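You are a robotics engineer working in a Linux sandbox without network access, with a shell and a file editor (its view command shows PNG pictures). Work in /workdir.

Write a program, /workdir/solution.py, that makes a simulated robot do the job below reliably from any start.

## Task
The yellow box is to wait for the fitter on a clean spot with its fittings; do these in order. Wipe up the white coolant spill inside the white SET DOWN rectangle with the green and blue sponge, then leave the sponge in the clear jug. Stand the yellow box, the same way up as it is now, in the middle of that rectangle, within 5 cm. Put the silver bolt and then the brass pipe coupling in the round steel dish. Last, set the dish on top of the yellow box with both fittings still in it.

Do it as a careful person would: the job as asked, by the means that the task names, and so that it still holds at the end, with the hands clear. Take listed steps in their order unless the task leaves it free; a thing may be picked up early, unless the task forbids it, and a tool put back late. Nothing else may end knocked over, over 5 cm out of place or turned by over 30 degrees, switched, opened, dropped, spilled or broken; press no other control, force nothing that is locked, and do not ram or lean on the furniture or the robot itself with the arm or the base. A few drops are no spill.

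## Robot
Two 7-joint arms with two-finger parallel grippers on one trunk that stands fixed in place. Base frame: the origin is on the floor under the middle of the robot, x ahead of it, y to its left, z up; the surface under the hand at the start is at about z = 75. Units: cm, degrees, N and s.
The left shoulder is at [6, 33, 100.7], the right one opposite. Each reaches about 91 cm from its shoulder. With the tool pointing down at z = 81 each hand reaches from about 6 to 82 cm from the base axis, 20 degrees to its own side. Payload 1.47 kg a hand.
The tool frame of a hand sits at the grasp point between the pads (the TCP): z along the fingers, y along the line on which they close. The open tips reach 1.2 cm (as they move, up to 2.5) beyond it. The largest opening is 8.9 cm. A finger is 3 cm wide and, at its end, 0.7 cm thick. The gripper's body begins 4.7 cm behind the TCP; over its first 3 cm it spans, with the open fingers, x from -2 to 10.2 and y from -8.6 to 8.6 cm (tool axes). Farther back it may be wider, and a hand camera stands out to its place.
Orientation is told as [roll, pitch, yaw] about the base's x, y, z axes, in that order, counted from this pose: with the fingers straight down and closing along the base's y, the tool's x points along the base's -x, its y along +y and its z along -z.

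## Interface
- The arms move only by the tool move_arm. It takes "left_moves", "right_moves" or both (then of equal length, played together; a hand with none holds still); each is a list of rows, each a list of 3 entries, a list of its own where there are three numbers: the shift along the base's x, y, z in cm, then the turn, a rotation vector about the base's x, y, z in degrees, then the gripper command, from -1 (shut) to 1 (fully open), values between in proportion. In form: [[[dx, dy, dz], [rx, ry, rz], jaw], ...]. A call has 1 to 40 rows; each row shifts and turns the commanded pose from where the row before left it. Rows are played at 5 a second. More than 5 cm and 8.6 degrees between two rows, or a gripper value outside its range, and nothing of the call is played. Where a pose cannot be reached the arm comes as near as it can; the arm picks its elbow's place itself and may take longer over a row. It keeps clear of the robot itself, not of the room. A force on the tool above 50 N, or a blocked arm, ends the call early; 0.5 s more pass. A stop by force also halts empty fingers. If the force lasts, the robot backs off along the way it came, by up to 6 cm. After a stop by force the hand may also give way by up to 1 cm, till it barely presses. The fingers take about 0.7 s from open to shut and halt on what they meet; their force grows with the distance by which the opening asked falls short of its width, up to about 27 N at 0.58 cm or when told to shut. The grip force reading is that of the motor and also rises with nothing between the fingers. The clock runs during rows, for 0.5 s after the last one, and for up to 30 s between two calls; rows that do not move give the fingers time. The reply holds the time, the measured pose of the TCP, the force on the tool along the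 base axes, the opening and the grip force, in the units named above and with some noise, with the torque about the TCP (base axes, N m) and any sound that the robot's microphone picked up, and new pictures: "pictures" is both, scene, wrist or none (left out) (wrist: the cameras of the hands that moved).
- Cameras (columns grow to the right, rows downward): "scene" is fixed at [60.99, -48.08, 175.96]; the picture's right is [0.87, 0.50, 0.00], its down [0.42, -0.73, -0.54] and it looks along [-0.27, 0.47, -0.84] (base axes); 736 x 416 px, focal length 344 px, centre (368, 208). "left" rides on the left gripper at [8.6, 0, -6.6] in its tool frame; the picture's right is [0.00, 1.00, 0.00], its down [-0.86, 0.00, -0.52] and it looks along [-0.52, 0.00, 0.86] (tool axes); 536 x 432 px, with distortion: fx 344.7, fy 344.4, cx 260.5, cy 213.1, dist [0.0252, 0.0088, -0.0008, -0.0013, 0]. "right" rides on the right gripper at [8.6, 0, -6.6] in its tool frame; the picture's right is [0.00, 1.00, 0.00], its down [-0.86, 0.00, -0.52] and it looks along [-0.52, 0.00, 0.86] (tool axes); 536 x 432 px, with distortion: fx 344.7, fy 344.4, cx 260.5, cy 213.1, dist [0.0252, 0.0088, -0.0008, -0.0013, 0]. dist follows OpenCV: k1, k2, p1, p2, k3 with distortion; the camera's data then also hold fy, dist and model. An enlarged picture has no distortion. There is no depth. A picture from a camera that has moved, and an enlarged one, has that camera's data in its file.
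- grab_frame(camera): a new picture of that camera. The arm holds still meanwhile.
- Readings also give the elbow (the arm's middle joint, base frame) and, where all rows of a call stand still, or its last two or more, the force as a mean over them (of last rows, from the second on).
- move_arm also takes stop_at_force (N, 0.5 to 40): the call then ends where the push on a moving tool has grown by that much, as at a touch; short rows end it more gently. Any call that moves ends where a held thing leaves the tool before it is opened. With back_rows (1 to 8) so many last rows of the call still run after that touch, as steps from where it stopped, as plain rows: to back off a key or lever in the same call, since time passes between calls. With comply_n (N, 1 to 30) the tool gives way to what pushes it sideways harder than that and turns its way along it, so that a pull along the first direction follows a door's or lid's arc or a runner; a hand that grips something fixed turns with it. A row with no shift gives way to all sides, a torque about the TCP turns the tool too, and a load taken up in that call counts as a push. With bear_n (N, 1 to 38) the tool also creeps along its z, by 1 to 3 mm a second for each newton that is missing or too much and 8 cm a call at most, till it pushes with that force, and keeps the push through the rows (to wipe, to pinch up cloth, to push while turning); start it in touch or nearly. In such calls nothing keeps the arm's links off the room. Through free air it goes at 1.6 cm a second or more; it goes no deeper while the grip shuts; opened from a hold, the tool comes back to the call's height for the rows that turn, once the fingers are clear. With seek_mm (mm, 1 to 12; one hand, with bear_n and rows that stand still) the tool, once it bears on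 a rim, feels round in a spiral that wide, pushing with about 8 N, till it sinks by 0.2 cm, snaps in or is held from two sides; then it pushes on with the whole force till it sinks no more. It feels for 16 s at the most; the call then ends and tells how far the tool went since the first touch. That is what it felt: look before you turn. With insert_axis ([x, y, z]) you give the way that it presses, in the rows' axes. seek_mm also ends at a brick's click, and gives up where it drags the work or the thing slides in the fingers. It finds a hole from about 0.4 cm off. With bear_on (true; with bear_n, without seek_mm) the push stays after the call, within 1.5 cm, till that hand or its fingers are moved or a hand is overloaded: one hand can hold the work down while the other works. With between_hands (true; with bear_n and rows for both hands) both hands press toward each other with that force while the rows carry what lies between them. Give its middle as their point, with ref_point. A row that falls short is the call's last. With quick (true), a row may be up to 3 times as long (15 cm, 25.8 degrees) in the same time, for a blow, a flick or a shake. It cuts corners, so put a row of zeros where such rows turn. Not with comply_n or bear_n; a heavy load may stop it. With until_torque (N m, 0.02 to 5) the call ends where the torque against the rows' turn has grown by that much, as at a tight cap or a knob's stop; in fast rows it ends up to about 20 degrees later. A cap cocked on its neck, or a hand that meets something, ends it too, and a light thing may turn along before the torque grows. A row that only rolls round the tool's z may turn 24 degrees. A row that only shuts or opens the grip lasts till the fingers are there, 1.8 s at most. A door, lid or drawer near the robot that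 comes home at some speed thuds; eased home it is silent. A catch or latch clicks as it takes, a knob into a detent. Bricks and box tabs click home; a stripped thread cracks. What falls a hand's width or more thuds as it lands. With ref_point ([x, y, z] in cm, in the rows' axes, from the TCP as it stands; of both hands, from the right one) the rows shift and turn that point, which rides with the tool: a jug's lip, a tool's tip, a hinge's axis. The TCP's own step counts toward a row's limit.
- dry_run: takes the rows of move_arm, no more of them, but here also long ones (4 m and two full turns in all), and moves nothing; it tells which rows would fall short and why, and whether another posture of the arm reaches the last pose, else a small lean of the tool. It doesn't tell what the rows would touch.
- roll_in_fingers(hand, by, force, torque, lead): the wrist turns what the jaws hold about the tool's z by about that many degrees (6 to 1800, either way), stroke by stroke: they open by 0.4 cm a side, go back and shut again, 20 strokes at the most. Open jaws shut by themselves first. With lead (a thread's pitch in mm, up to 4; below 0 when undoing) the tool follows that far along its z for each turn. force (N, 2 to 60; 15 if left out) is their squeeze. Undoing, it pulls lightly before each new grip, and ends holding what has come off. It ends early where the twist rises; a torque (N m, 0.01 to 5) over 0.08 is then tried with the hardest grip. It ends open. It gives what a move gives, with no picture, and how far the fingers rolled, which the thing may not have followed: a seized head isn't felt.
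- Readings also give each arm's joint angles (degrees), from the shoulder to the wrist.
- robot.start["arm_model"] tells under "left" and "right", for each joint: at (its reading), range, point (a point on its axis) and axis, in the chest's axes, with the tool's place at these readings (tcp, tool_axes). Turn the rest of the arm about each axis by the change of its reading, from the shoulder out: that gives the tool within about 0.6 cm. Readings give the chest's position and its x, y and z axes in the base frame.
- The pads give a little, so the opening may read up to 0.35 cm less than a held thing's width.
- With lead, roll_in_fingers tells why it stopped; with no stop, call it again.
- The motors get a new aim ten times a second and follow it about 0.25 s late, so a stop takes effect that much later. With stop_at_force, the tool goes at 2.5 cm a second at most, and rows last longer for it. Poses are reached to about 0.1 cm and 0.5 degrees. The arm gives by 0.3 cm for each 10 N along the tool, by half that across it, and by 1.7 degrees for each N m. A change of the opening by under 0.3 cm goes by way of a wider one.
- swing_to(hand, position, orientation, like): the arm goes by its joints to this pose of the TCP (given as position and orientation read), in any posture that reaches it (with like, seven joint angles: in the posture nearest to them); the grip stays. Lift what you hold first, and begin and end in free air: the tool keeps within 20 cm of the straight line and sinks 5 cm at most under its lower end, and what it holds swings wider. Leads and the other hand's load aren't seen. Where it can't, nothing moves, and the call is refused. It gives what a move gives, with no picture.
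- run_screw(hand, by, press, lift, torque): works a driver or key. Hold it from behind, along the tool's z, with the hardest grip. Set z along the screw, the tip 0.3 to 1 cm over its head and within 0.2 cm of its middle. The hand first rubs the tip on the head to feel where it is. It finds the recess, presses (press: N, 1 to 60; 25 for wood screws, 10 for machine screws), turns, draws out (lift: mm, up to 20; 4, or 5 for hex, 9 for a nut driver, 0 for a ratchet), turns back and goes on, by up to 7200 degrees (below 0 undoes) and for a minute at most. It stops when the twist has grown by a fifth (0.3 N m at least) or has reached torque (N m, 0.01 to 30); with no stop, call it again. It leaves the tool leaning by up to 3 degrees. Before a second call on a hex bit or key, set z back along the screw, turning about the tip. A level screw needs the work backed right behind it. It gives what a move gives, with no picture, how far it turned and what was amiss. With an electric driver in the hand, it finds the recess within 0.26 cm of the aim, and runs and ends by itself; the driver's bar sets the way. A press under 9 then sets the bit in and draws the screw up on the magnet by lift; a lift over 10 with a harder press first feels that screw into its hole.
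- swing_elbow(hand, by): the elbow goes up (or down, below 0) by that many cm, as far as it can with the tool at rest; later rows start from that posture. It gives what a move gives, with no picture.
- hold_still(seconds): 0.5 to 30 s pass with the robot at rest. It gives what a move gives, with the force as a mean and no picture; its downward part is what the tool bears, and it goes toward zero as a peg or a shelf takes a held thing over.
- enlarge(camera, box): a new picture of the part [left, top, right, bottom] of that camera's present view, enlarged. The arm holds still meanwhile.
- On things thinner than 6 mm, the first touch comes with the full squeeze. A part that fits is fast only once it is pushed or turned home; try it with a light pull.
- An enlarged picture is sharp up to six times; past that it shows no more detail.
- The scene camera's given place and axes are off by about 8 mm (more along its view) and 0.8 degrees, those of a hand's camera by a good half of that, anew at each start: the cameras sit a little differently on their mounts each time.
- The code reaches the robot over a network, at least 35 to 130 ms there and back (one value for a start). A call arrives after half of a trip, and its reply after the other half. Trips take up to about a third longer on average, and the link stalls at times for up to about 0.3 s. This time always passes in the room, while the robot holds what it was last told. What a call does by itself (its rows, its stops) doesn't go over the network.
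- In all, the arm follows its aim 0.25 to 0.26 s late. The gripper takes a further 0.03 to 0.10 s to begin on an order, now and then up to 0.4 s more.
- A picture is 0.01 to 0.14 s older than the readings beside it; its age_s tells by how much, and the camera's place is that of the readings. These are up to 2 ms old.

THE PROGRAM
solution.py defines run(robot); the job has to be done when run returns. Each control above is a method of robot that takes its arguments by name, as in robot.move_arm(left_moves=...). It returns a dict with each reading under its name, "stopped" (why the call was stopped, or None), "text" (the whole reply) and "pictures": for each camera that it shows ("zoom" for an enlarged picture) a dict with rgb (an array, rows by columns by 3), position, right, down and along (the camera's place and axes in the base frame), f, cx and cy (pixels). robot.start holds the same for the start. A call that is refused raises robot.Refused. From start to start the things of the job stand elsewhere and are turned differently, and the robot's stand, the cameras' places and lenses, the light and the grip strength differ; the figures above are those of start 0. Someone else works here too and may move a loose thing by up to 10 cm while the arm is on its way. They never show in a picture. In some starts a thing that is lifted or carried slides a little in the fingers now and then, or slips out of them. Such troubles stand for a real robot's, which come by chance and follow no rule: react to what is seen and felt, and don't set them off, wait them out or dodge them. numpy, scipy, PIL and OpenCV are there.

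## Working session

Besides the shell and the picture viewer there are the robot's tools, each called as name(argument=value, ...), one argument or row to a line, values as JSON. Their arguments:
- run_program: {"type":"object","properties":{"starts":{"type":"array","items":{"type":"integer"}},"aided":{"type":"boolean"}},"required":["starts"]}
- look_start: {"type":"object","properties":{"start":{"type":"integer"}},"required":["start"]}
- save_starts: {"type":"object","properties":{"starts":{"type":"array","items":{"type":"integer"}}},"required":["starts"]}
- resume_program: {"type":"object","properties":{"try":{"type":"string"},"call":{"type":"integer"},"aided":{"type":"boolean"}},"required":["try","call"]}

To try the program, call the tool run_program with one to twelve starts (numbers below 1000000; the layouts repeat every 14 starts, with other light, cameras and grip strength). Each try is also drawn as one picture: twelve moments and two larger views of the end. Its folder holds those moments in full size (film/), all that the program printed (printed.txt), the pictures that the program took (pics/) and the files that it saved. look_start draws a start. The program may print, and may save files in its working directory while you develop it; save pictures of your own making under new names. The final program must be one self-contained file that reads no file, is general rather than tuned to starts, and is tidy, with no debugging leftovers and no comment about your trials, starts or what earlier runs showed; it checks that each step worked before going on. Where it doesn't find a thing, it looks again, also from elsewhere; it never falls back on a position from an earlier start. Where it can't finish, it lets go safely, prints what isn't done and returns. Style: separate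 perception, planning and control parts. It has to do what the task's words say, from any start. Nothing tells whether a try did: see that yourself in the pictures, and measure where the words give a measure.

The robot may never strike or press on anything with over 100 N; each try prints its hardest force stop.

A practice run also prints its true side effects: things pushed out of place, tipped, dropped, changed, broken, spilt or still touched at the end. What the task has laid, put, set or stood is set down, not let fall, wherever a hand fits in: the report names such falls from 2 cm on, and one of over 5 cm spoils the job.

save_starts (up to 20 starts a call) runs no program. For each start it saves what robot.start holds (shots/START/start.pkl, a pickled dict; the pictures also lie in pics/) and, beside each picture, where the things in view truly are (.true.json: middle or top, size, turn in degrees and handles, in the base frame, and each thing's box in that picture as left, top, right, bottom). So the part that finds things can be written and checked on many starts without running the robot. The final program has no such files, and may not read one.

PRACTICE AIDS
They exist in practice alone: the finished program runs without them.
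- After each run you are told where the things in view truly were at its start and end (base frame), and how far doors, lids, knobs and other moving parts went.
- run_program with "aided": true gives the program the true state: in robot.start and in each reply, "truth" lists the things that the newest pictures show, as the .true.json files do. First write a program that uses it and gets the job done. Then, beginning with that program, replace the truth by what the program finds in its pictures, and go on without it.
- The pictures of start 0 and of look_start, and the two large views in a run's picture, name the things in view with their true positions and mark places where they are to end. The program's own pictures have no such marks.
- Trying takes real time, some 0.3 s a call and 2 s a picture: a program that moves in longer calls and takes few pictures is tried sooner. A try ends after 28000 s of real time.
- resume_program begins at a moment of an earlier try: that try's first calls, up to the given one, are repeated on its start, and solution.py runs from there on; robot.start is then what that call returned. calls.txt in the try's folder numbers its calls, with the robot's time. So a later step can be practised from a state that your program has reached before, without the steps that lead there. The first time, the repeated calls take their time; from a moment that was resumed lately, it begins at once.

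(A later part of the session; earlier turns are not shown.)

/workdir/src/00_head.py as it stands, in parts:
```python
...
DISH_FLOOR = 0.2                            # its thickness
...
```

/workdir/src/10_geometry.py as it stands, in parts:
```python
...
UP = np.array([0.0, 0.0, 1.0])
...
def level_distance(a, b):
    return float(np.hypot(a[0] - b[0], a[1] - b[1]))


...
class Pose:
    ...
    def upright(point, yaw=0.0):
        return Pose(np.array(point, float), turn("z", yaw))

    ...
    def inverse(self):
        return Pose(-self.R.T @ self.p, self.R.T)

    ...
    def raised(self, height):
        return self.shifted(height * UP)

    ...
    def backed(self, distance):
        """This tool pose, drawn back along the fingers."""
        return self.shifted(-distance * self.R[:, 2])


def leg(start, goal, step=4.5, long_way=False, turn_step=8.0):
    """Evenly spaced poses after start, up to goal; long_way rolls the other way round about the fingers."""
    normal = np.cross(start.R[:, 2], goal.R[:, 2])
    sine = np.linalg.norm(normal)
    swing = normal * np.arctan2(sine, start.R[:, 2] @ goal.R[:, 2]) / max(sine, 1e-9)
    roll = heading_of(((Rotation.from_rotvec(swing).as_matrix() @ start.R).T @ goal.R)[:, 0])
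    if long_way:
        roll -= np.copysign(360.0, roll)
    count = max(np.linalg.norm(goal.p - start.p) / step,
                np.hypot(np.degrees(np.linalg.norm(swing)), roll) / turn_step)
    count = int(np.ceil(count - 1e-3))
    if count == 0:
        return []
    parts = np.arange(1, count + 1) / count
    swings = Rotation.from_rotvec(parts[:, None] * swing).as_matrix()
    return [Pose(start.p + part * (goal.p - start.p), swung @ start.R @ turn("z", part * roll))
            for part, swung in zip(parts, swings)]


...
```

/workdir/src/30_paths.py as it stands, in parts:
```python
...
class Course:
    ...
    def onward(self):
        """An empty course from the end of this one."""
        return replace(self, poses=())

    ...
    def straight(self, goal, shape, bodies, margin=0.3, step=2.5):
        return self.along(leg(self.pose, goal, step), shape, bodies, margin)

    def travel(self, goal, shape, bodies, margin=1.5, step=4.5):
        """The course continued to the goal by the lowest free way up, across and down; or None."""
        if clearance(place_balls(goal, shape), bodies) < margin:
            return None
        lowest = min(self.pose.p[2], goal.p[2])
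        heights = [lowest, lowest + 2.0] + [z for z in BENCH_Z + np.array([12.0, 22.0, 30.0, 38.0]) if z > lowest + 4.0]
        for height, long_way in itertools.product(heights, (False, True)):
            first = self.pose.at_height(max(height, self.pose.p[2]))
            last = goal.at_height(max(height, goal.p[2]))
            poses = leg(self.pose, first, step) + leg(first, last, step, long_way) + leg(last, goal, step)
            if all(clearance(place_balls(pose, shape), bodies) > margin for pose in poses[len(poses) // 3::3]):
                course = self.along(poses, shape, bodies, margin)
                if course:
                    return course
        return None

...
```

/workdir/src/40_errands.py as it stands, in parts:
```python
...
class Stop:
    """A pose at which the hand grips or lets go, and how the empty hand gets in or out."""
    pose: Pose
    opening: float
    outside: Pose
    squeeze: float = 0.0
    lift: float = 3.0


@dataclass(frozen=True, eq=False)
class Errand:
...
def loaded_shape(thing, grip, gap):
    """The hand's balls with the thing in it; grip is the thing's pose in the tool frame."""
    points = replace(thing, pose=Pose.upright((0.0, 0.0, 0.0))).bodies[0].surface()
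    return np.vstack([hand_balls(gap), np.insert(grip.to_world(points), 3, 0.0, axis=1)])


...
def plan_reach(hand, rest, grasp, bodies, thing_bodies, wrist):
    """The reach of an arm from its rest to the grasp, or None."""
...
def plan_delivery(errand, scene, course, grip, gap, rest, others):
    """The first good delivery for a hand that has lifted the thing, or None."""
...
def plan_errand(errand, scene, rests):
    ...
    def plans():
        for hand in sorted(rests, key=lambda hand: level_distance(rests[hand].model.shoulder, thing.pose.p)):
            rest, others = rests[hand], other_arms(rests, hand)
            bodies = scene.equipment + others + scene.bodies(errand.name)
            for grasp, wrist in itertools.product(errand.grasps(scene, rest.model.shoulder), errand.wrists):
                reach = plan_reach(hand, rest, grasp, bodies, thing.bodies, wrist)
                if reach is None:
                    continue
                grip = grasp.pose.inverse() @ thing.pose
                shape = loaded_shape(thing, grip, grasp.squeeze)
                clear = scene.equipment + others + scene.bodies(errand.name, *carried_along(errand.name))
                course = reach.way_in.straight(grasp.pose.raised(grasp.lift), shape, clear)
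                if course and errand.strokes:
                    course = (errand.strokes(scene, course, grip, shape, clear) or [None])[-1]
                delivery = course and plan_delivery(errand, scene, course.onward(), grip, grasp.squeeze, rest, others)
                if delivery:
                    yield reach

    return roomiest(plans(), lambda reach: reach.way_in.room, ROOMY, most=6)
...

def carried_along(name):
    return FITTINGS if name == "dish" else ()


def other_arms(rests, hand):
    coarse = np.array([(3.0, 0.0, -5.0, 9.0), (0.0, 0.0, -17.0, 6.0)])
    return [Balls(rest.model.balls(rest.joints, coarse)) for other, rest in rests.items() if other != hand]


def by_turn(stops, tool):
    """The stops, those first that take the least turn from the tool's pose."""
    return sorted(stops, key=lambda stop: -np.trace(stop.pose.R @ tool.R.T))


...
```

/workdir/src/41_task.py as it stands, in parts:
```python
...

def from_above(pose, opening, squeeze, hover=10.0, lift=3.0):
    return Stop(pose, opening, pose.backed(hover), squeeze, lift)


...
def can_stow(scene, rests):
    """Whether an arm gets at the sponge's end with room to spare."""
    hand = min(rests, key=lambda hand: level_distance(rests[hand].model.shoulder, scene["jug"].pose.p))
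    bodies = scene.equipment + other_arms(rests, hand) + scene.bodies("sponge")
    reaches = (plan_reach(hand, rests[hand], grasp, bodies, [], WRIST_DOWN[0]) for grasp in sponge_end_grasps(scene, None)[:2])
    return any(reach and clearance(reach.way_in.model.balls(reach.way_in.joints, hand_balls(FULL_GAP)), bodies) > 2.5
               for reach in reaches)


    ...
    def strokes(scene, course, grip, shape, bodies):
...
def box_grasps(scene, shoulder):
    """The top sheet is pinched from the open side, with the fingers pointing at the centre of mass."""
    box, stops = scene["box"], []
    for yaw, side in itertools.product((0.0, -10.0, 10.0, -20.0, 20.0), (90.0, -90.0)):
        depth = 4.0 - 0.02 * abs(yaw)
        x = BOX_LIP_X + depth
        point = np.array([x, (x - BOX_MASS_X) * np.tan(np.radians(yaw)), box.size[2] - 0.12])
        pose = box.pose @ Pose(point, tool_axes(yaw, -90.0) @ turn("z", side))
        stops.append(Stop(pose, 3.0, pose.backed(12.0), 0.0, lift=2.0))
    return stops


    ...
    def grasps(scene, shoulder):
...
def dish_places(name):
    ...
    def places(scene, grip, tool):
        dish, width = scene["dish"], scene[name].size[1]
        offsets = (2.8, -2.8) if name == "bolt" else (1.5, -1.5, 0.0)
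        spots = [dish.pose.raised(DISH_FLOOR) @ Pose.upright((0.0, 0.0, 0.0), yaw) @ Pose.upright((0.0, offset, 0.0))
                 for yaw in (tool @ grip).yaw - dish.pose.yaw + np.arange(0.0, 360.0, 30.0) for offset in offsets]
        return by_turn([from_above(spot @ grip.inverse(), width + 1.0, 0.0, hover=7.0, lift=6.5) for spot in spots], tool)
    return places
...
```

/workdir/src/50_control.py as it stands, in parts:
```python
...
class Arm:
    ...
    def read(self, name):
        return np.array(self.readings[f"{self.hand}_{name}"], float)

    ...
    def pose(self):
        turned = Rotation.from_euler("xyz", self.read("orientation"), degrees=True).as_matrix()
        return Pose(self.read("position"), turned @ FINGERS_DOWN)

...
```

```bash
cd /workdir; python3 - <<'E'
import re
def sub(path,a,b,n=1):
    s=open(path).read(); assert s.count(a)>=1,(path,a); open(path,'w').write(s.replace(a,b) if n==0 else s.replace(a,b,n))
# no long way round
sub('src/10_geometry.py','''def leg(start, goal, step=4.5, long_way=False, turn_step=8.0):
    """Evenly spaced poses after start, up to goal; long_way rolls the other way round about the fingers."""''','''def leg(start, goal, step=4.5, turn_step=8.0):
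    """Evenly spaced poses after start, up to goal: the fingers swing by the shortest arc and roll about themselves."""''')
sub('src/10_geometry.py','''    if long_way:
        roll -= np.copysign(360.0, roll)
''','')
sub('src/30_paths.py','''        for height, long_way in itertools.product(heights, (False, True)):''','''        for height in heights:''')
sub('src/30_paths.py','leg(first, last, step, long_way)','leg(first, last, step)')
# ranks
sub('src/40_errands.py','''    """A pose at which the hand grips or lets go, and how the empty hand gets in or out."""''','''    """A pose at which the hand grips or lets go, and how the empty hand gets in or out. Low ranks are preferred."""''')
sub('src/40_errands.py','''    lift: float = 3.0

''','''    lift: float = 3.0
    rank: float = 0.0

''')
sub('src/40_errands.py','''        for hand in sorted(rests, key=lambda hand: level_distance(rests[hand].model.shoulder, thing.pose.p)):
            rest, others = rests[hand], other_arms(rests, hand)
            bodies = scene.equipment + others + scene.bodies(errand.name)
            for grasp, wrist in itertools.product(errand.grasps(scene, rest.model.shoulder), errand.wrists):
                reach = plan_reach(hand, rest, grasp, bodies, thing.bodies, wrist)
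                if reach is None:
                    continue
                grip = grasp.pose.inverse() @ thing.pose
                shape = loaded_shape(thing, grip, grasp.squeeze)
                clear = scene.equipment + others + scene.bodies(errand.name, *carried_along(errand.name))
                course = reach.way_in.straight(grasp.pose.raised(grasp.lift), shape, clear)
                if course and errand.strokes:
                    course = (errand.strokes(scene, course, grip, shape, clear) or [None])[-1]
                delivery = course and plan_delivery(errand, scene, course.onward(), grip, grasp.squeeze, rest, others)
                if delivery:
                    yield reach
''','''        choices = [(hand, grasp, wrist) for hand in nearest_first(rests, thing.pose.p)
                   for grasp in errand.grasps(scene, rests[hand].model.shoulder) for wrist in errand.wrists]
        for hand, grasp, wrist in sorted(choices, key=lambda choice: choice[1].rank):
            rest, others = rests[hand], other_arms(rests, hand)
            reach = plan_reach(hand, rest, grasp, scene.equipment + others + scene.bodies(errand.name), thing.bodies, wrist)
            if reach is None:
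                continue
            grip = grasp.pose.inverse() @ thing.pose
            shape = loaded_shape(thing, grip, grasp.squeeze)
            clear = scene.equipment + others + scene.bodies(errand.name, *carried_along(errand.name))
            course = reach.way_in.straight(grasp.pose.raised(grasp.lift), shape, clear)
            if course and errand.strokes:
                course = (errand.strokes(scene, course, grip, shape, clear) or [None])[-1]
            if course and plan_delivery(errand, scene, course.onward(), grip, grasp.squeeze, rest, others):
                yield reach
''')
sub('src/40_errands.py','''def carried_along(name):''','''def nearest_first(rests, point):
    return sorted(rests, key=lambda hand: level_distance(rests[hand].model.shoulder, point))


def carried_along(name):''')
sub('src/41_task.py','''def from_above(pose, opening, squeeze, hover=10.0, lift=3.0):
    return Stop(pose, opening, pose.backed(hover), squeeze, lift)''','''def from_above(pose, opening, squeeze, hover=10.0, lift=3.0):
    """A stop that is entered along the fingers; the more upright these are, the better."""
    return Stop(pose, opening, pose.backed(hover), squeeze, lift, rank=round(1.0 + pose.R[2, 2], 2))''')
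sub('src/41_task.py','''    hand = min(rests, key=lambda hand: level_distance(rests[hand].model.shoulder, scene["jug"].pose.p))
''','''    hand = nearest_first(rests, scene["jug"].pose.p)[0]
''')
sub('src/41_task.py','''    for yaw, side in itertools.product((0.0, -10.0, 10.0, -20.0, 20.0), (90.0, -90.0)):''','''    for yaw, side in itertools.product((0.0, -10.0, 10.0, -20.0, 20.0), (90.0, -90.0)):''')
sub('src/41_task.py','pose.backed(12.0), 0.0, lift=2.0','pose.backed(9.0), 0.0, lift=2.0')
sub('src/41_task.py','''        offsets = (2.8, -2.8) if name == "bolt" else (1.5, -1.5, 0.0)
        spots = [dish.pose.raised(DISH_FLOOR) @ Pose.upright((0.0, 0.0, 0.0), yaw) @ Pose.upright((0.0, offset, 0.0))
                 for yaw in (tool @ grip).yaw - dish.pose.yaw + np.arange(0.0, 360.0, 30.0) for offset in offsets]
        return by_turn([from_above(spot @ grip.inverse(), width + 1.0, 0.0, hover=7.0, lift=6.5) for spot in spots], tool)''','''        offsets = (3.2, -3.2) if name == "bolt" else (1.8, -1.8, 0.0)
        spots = [Pose.upright(dish.pose.p + DISH_FLOOR * UP, yaw) @ Pose.upright((0.0, offset, 0.0))
                 for yaw in (tool @ grip).yaw + np.arange(0.0, 360.0, 15.0) for offset in offsets]
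        return by_turn([from_above(spot @ grip.inverse(), width + 1.0, 0.0, hover=7.0, lift=6.5) for spot in spots], tool)''')
E
time python3 dev/plantest.py 2>&1 | cut -c1-170 | grep -v "stow\|^[0-9]* \[" | awk '{print NR": "$0}' | cut -c1-150
```

```text
1:    wipe: left [48.  9. 78.] tilt0 hd56 q[ 29  19   0 125   0  35 -95] -> [64.  4. 78.] tilt0 hd0 rows2 top81 room 6.0/1.9 t0.1
2:    box: right [ 54. -30.  96.] tilt90 hd-110 q[  32   -4  -11  156 -136   70   70] -> [58. 13. 96.] tilt90 hd-102 rows20 top100 room 1.8/1.2 t0.3
3:    bolt: left [36. 12. 78.] tilt0 hd-127 q[ 35   2   0 152   0  26  88] -> [ 30. -23.  78.] tilt0 hd-127 rows10 top84 room 8.8/1.7 t0.1
4:    coupling: right [51. -6. 78.] tilt12 hd115 q[ 32  21  -1 128  -3  19  99] -> [ 34. -25.  78.] tilt12 hd85 rows8 top85 room 1.9/1.5 t0.3
5:    dish: right [ 31. -32.  79.] tilt20 hd167 q[-12 -21   5 173  42  33 -31] -> [ 60.   5. 100.] tilt20 hd167 rows25 top105 room 1.8/1.8 t0.5
6:    wipe: left [ 69. -11.  78.] tilt20 hd119 q[ 31  63   3  56  10  44 -34] -> [69.  4. 78.] tilt20 hd-150 rows4 top81 room 2.7/2.7 t1.7
7:    box: right [ 60. -36.  96.] tilt90 hd-100 q[  11    0  -10  150 -167   61   84] -> [63. 12. 96.] tilt90 hd-92 rows22 top100 room 2.2/1.3 t0.2
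8:    bolt: right [ 43. -18.  78.] tilt0 hd-61 q[ 21   8   0 144   0  28 -98] -> [ 41. -35.  78.] tilt0 hd-61 rows6 top84 room 3.5/1.8 t0.0
9:    coupling: right [ 52. -17.  78.] tilt0 hd-149 q[ 19  21   0 124   0  35 -12] -> [ 36. -36.  78.] tilt0 hd-104 rows8 top84 room 9.1/1.2 t0.1
10:    dish: right [ 36. -44.  79.] tilt20 hd163 q[-34  -4   6 156  34  37 -41] -> [ 65.   5. 100.] tilt20 hd163 rows28 top105 room 1.6/1.6 t0.9
11:    wipe: left [52. 27. 78.] tilt0 hd69 q[   7   17    0  130    0   34 -104] -> [69.  7. 78.] tilt0 hd30 rows2 top81 room 4.2/3.5 t0.2
12:    box: right [ 60. -26.  96.] tilt90 hd-90 q[  34    2  -22  149 -166   61   83] -> [64. 22. 96.] tilt90 hd-98 rows20 top98 room 2.3/2.3 t0.1
13:    bolt: right [39. -8. 78.] tilt0 hd178 q[ 38  10   0 141   0  29  40] -> [ 40. -32.  78.] tilt0 hd178 rows8 top84 room 6.1/1.8 t0.0
14:    coupling: right [48. -8. 78.] tilt0 hd98 q[ 31  22   0 123   0  35 113] -> [ 41. -28.  78.] tilt0 hd143 rows7 top84 room 8.3/1.3 t0.1
15:    dish: right [ 34. -25.  79.] tilt20 hd-124 q[ 14 -14   3 170 -52  19  10] -> [ 60.  18. 100.] tilt20 hd-64 rows26 top105 room 1.7/1.7 t0.1
16:    wipe: left [50.  4. 78.] tilt0 hd42 q[  33   26    0  114    0   39 -105] -> [64.  4. 78.] tilt0 hd0 rows1 top81 room 6.3/2.6 t0.1
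17:    box: right [ 60. -32.  96.] tilt90 hd-100 q[  18    1  -10  150 -160   62   80] -> [64. 13. 96.] tilt90 hd-100 rows18 top98 room 2.2/1.5 t0.1
18:    bolt: right [ 46. -13.  78.] tilt0 hd125 q[ 26  15   0 134   0  31  81] -> [ 36. -30.  78.] tilt0 hd125 rows8 top87 room 4.5/2.6 t0.0
19:    coupling: right [36.  5. 78.] tilt0 hd143 q[ 52  20   0 126   0  34  89] -> [ 39. -27.  78.] tilt0 hd143 rows9 top84 room 6.2/1.7 t0.4
20:    dish: right [ 34. -23.  79.] tilt20 hd-142 q[ 32 -11  -4 164 -44  30  29] -> [ 60.  13. 100.] tilt20 hd-102 rows24 top105 room 1.3/1.3 t0.5
21:    wipe: left [57. -8. 78.] tilt0 hd-98 q[ 39  47   0  78   0  54 120] -> [64.  9. 78.] tilt0 hd-150 rows2 top81 room 5.4/1.1 t0.7
22:    box: right [ 60. -31.  96.] tilt90 hd-100 q[  20    1  -10  149 -157   62   79] -> [63. 18. 96.] tilt90 hd-100 rows20 top98 room 2.2/2.2 t0.1
23:    bolt: right [35. -3. 78.] tilt0 hd-116 q[ 46  10   0 141   0  29 -18] -> [ 45. -46.  78.] tilt0 hd-116 rows12 top84 room 6.0/2.0 t0.0
24:    coupling: right [34.  7. 78.] tilt0 hd5 q[  55   21    0  125    0   34 -130] -> [ 40. -44.  78.] tilt0 hd-85 rows13 top84 room 9.4/1.6 t0.4
25:    dish: right [ 40. -37.  79.] tilt20 hd-167 q[  4  -2  -5 155 -44  29  25] -> [ 60.  16. 100.] tilt20 hd-87 rows28 top105 room 1.5/1.5 t0.2
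26:    wipe: NONE t0.0
27:    box: right [ 54. -26.  96.] tilt90 hd-100 q[  32   -5  -12  157 -147   67   74] -> [59. 23. 96.] tilt90 hd-108 rows20 top98 room 2.2/1.6 t0.1
28:    bolt: right [28. -8. 78.] tilt0 hd27 q[  48   -1    0  156    0   25 -159] -> [ 31. -21.  78.] tilt0 hd12 rows4 top84 room 3.6/1.6 t0.1
29:    coupling: right [47. -6. 78.] tilt0 hd84 q[ 33  21   0 124   0  35 129] -> [ 33. -25.  78.] tilt0 hd39 rows7 top84 room 9.2/1.8 t0.1
30:    dish: right [ 30. -17.  79.] tilt20 hd-170 q[ 48  -4  -5 155 -25  43  54] -> [ 55.  19. 100.] tilt20 hd-70 rows24 top105 room 0.9/0.9 t1.1
31:    wipe: left [52. -6. 78.] tilt0 hd149 q[40 38  0 94  0 48  9] -> [59.  4. 78.] tilt0 hd-0 rows1 top81 room 3.3/2.3 t1.0
32:    box: right [ 54. -34.  96.] tilt90 hd-110 q[  24   -6  -12  158 -145   67   73] -> [58. 13. 96.] tilt90 hd-102 rows22 top100 room 1.8/1.2 t0.8
33:    bolt: right [ 43. -12.  78.] tilt0 hd-98 q[ 29  11   0 139   0  29 -53] -> [ 36. -39.  78.] tilt0 hd-98 rows8 top84 room 4.6/2.0 t0.0
34:    coupling: right [ 54. -15.  78.] tilt0 hd-164 q[ 20  25   0 119   0  37   4] -> [ 32. -37.  78.] tilt0 hd-119 rows8 top84 room 6.2/1.6 t0.1
35:    dish: right [ 31. -45.  79.] tilt20 hd159 q[-42 -11   5 163  34  38 -44] -> [ 59.   5. 100.] tilt20 hd159 rows29 top105 room 1.8/1.8 t1.2
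36:    wipe: right [59. -2. 78.] tilt20 hd117 q[ 39  43  -4  87 -21  55 112] -> [54.  4. 78.] tilt20 hd-150 rows4 top81 room 2.2/2.2 t1.3
37:    box: NONE t2.2
38:    bolt: right [ 48. -10.  78.] tilt0 hd41 q[ 29  20   0 126   0  34 168] -> [ 30. -32.  78.] tilt0 hd41 rows8 top84 room 4.3/1.6 t0.0
39:    coupling: right [ 30. -20.  78.] tilt0 hd-3 q[  28  -12    0  168    0   24 -149] -> [ 34. -35.  78.] tilt0 hd-108 rows17 top87 room 2.5/1.5 t0
40:    dish: right [ 28. -41.  79.] tilt20 hd146 q[-34 -24   5 175  41  34 -32] -> [ 53.   5. 100.] tilt20 hd146 rows27 top105 room 1.9/1.9 t0.6
41:    wipe: left [58. 27. 78.] tilt0 hd34 q[   6   26    0  115    0   39 -140] -> [64.  9. 78.] tilt0 hd0 rows1 top81 room 6.8/3.7 t0.1
42:    box: right [ 60. -28.  96.] tilt90 hd-100 q[  24    2   -9  148 -152   63   77] -> [63. 18. 96.] tilt90 hd-100 rows21 top100 room 2.2/2.2 t0.1
43:    bolt: right [ 58. -10.  78.] tilt0 hd57 q[ 24  33   0 104   0  43 147] -> [ 41. -31.  78.] tilt0 hd57 rows8 top84 room 9.2/2.0 t0.0
44:    coupling: right [ 37. -12.  78.] tilt0 hd117 q[ 35   5   0 149   0  27  98] -> [ 45. -33.  78.] tilt0 hd87 rows7 top84 room 7.1/1.6 t0.1
45:    dish: right [ 40. -39.  79.] tilt20 hd150 q[-22  -2   5 156  44  29 -26] -> [ 63.  10. 100.] tilt20 hd150 rows28 top105 room 2.2/2.2 t0.4
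46:    wipe: left [63. -1. 78.] tilt0 hd29 q[  31   50    0   74    0   56 -121] -> [69.  9. 78.] tilt0 hd-0 rows6 top81 room 6.5/3.4 t0.6
47:    box: right [ 60. -31.  96.] tilt90 hd-100 q[  19    1  -10  150 -159   62   80] -> [64. 18. 96.] tilt90 hd-108 rows20 top98 room 2.2/1.5 t0.2
48:    bolt: right [ 49. -24.  78.] tilt0 hd-168 q[ 11  14   0 135   0  31  -1] -> [ 37. -37.  78.] tilt0 hd-168 rows6 top84 room 8.7/1.8 t0.0
49:    coupling: right [52. -1. 78.] tilt0 hd113 q[ 35  32   0 106   0  42 102] -> [ 37. -42.  78.] tilt0 hd158 rows11 top84 room 2.2/1.4 t0.1
50:    dish: right [ 35. -47.  79.] tilt20 hd157 q[-43  -4   9 155  34  38 -41] -> [ 64.  10. 100.] tilt20 hd157 rows31 top105 room 1.1/1.1 t1.3
51:    wipe: NONE t0.0
52:    box: right [ 49. -21.  96.] tilt90 hd-110 q[  53   -5  -11  157 -116   78   65] -> [53. 22. 96.] tilt90 hd-110 rows20 top100 room 1.8/1.5 t0.5
53:    bolt: right [48.  1. 78.] tilt12 hd147 q[ 37  24   2 123   8  22  64] -> [ 27. -13.  78.] tilt12 hd147 rows8 top85 room 1.4/1.4 t0.3
54:    coupling: left [36.  9. 78.] tilt0 hd141 q[ 39   6   0 147   0  27   0] -> [31. -8. 78.] tilt0 hd141 rows6 top84 room 4.7/1.8 t0.0
55:    dish: right [23. -6. 79.] tilt20 hd-125 q[ 72  -2  -6 154 -34  37  40] -> [ 50.  19. 100.] tilt20 hd-85 rows21 top105 room 1.7/1.7 t0.3
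56:    wipe: left [61.  2. 78.] tilt0 hd-58 q[ 29  44   0  84   0  52 151] -> [59.  2. 78.] tilt0 hd-90 rows6 top81 room 4.4/1.1 t0.3
57:    box: right [ 60. -20.  96.] tilt90 hd-90 q[  28    5   -8  145 -157   61   79] -> [59. 17. 96.] tilt90 hd-90 rows16 top98 room 2.3/1.7 t0.0
58:    bolt: right [40. -9. 78.] tilt0 hd60 q[ 35  10   0 142   0  29 155] -> [ 35. -37.  78.] tilt0 hd60 rows8 top84 room 10.8/1.6 t0.0
59:    coupling: right [44.  8. 78.] tilt0 hd-34 q[ 47  31   0 108   0  41 -99] -> [ 39. -39.  78.] tilt0 hd-94 rows12 top84 room 3.5/1.8 t0.2
60:    dish: right [ 33. -44.  79.] tilt20 hd140 q[-34 -11   5 165  44  30 -29] -> [ 57.  11. 100.] tilt20 hd140 rows29 top105 room 1.6/1.6 t0.6
61:    wipe: left [ 54. -13.  78.] tilt35 hd-175 q[ 59  42 -11  97 -47  30  95] -> [64.  9. 78.] tilt35 hd180 rows1 top81 room 0.8/0.8 t2.0
62:    box: right [ 60. -31.  96.] tilt90 hd-100 q[  19    1  -10  150 -158   62   80] -> [64. 18. 96.] tilt90 hd-100 rows20 top98 room 2.2/2.2 t0.1
63:    bolt: right [ 46. -24.  78.] tilt0 hd-32 q[  13    9    0  143    0   28 -135] -> [ 38. -36.  78.] tilt0 hd-32 rows4 top84 room 4.5/1.6 t0.0
64:    coupling: right [ 40. -10.  78.] tilt0 hd111 q[ 34  10   0 141   0  29 103] -> [ 34. -40.  78.] tilt0 hd126 rows9 top84 room 9.4/1.9 t0.1
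65:    dish: right [ 31. -45.  79.] tilt20 hd138 q[-37 -15   4 168  44  31 -30] -> [ 62.  11. 100.] tilt20 hd138 rows31 top105 room 0.8/0.8 t1.5
66:    wipe: left [ 57. -11.  78.] tilt20 hd-143 q[33 61  3 53 17 73 65] -> [59.  2. 78.] tilt20 hd-90 rows2 top81 room 1.2/1.2 t0.9
67:    box: right [ 54. -30.  96.] tilt90 hd-100 q[  27   -7  -13  159 -154   65   76] -> [59. 18. 96.] tilt90 hd-100 rows20 top98 room 2.2/2.2 t0.1
68:    bolt: right [ 31. -13.  78.] tilt0 hd61 q[ 38  -4   0 160   0  24 157] -> [ 30. -39.  78.] tilt0 hd61 rows8 top84 room 10.8/2.0 t0.0
69:    coupling: right [28. 17. 78.] tilt0 hd85 q[ 66  30   0 110   0  40 161] -> [ 35. -41.  78.] tilt0 hd85 rows15 top84 room 9.0/1.9 t0.2
70:    dish: right [ 30. -47.  79.] tilt20 hd154 q[-50 -10  10 162  35  39 -44] -> [ 59.  10. 100.] tilt20 hd154 rows31 top105 room 1.5/1.5 t1.0
real	0m36.135s
user	0m36.036s
sys	0m0.281s
```

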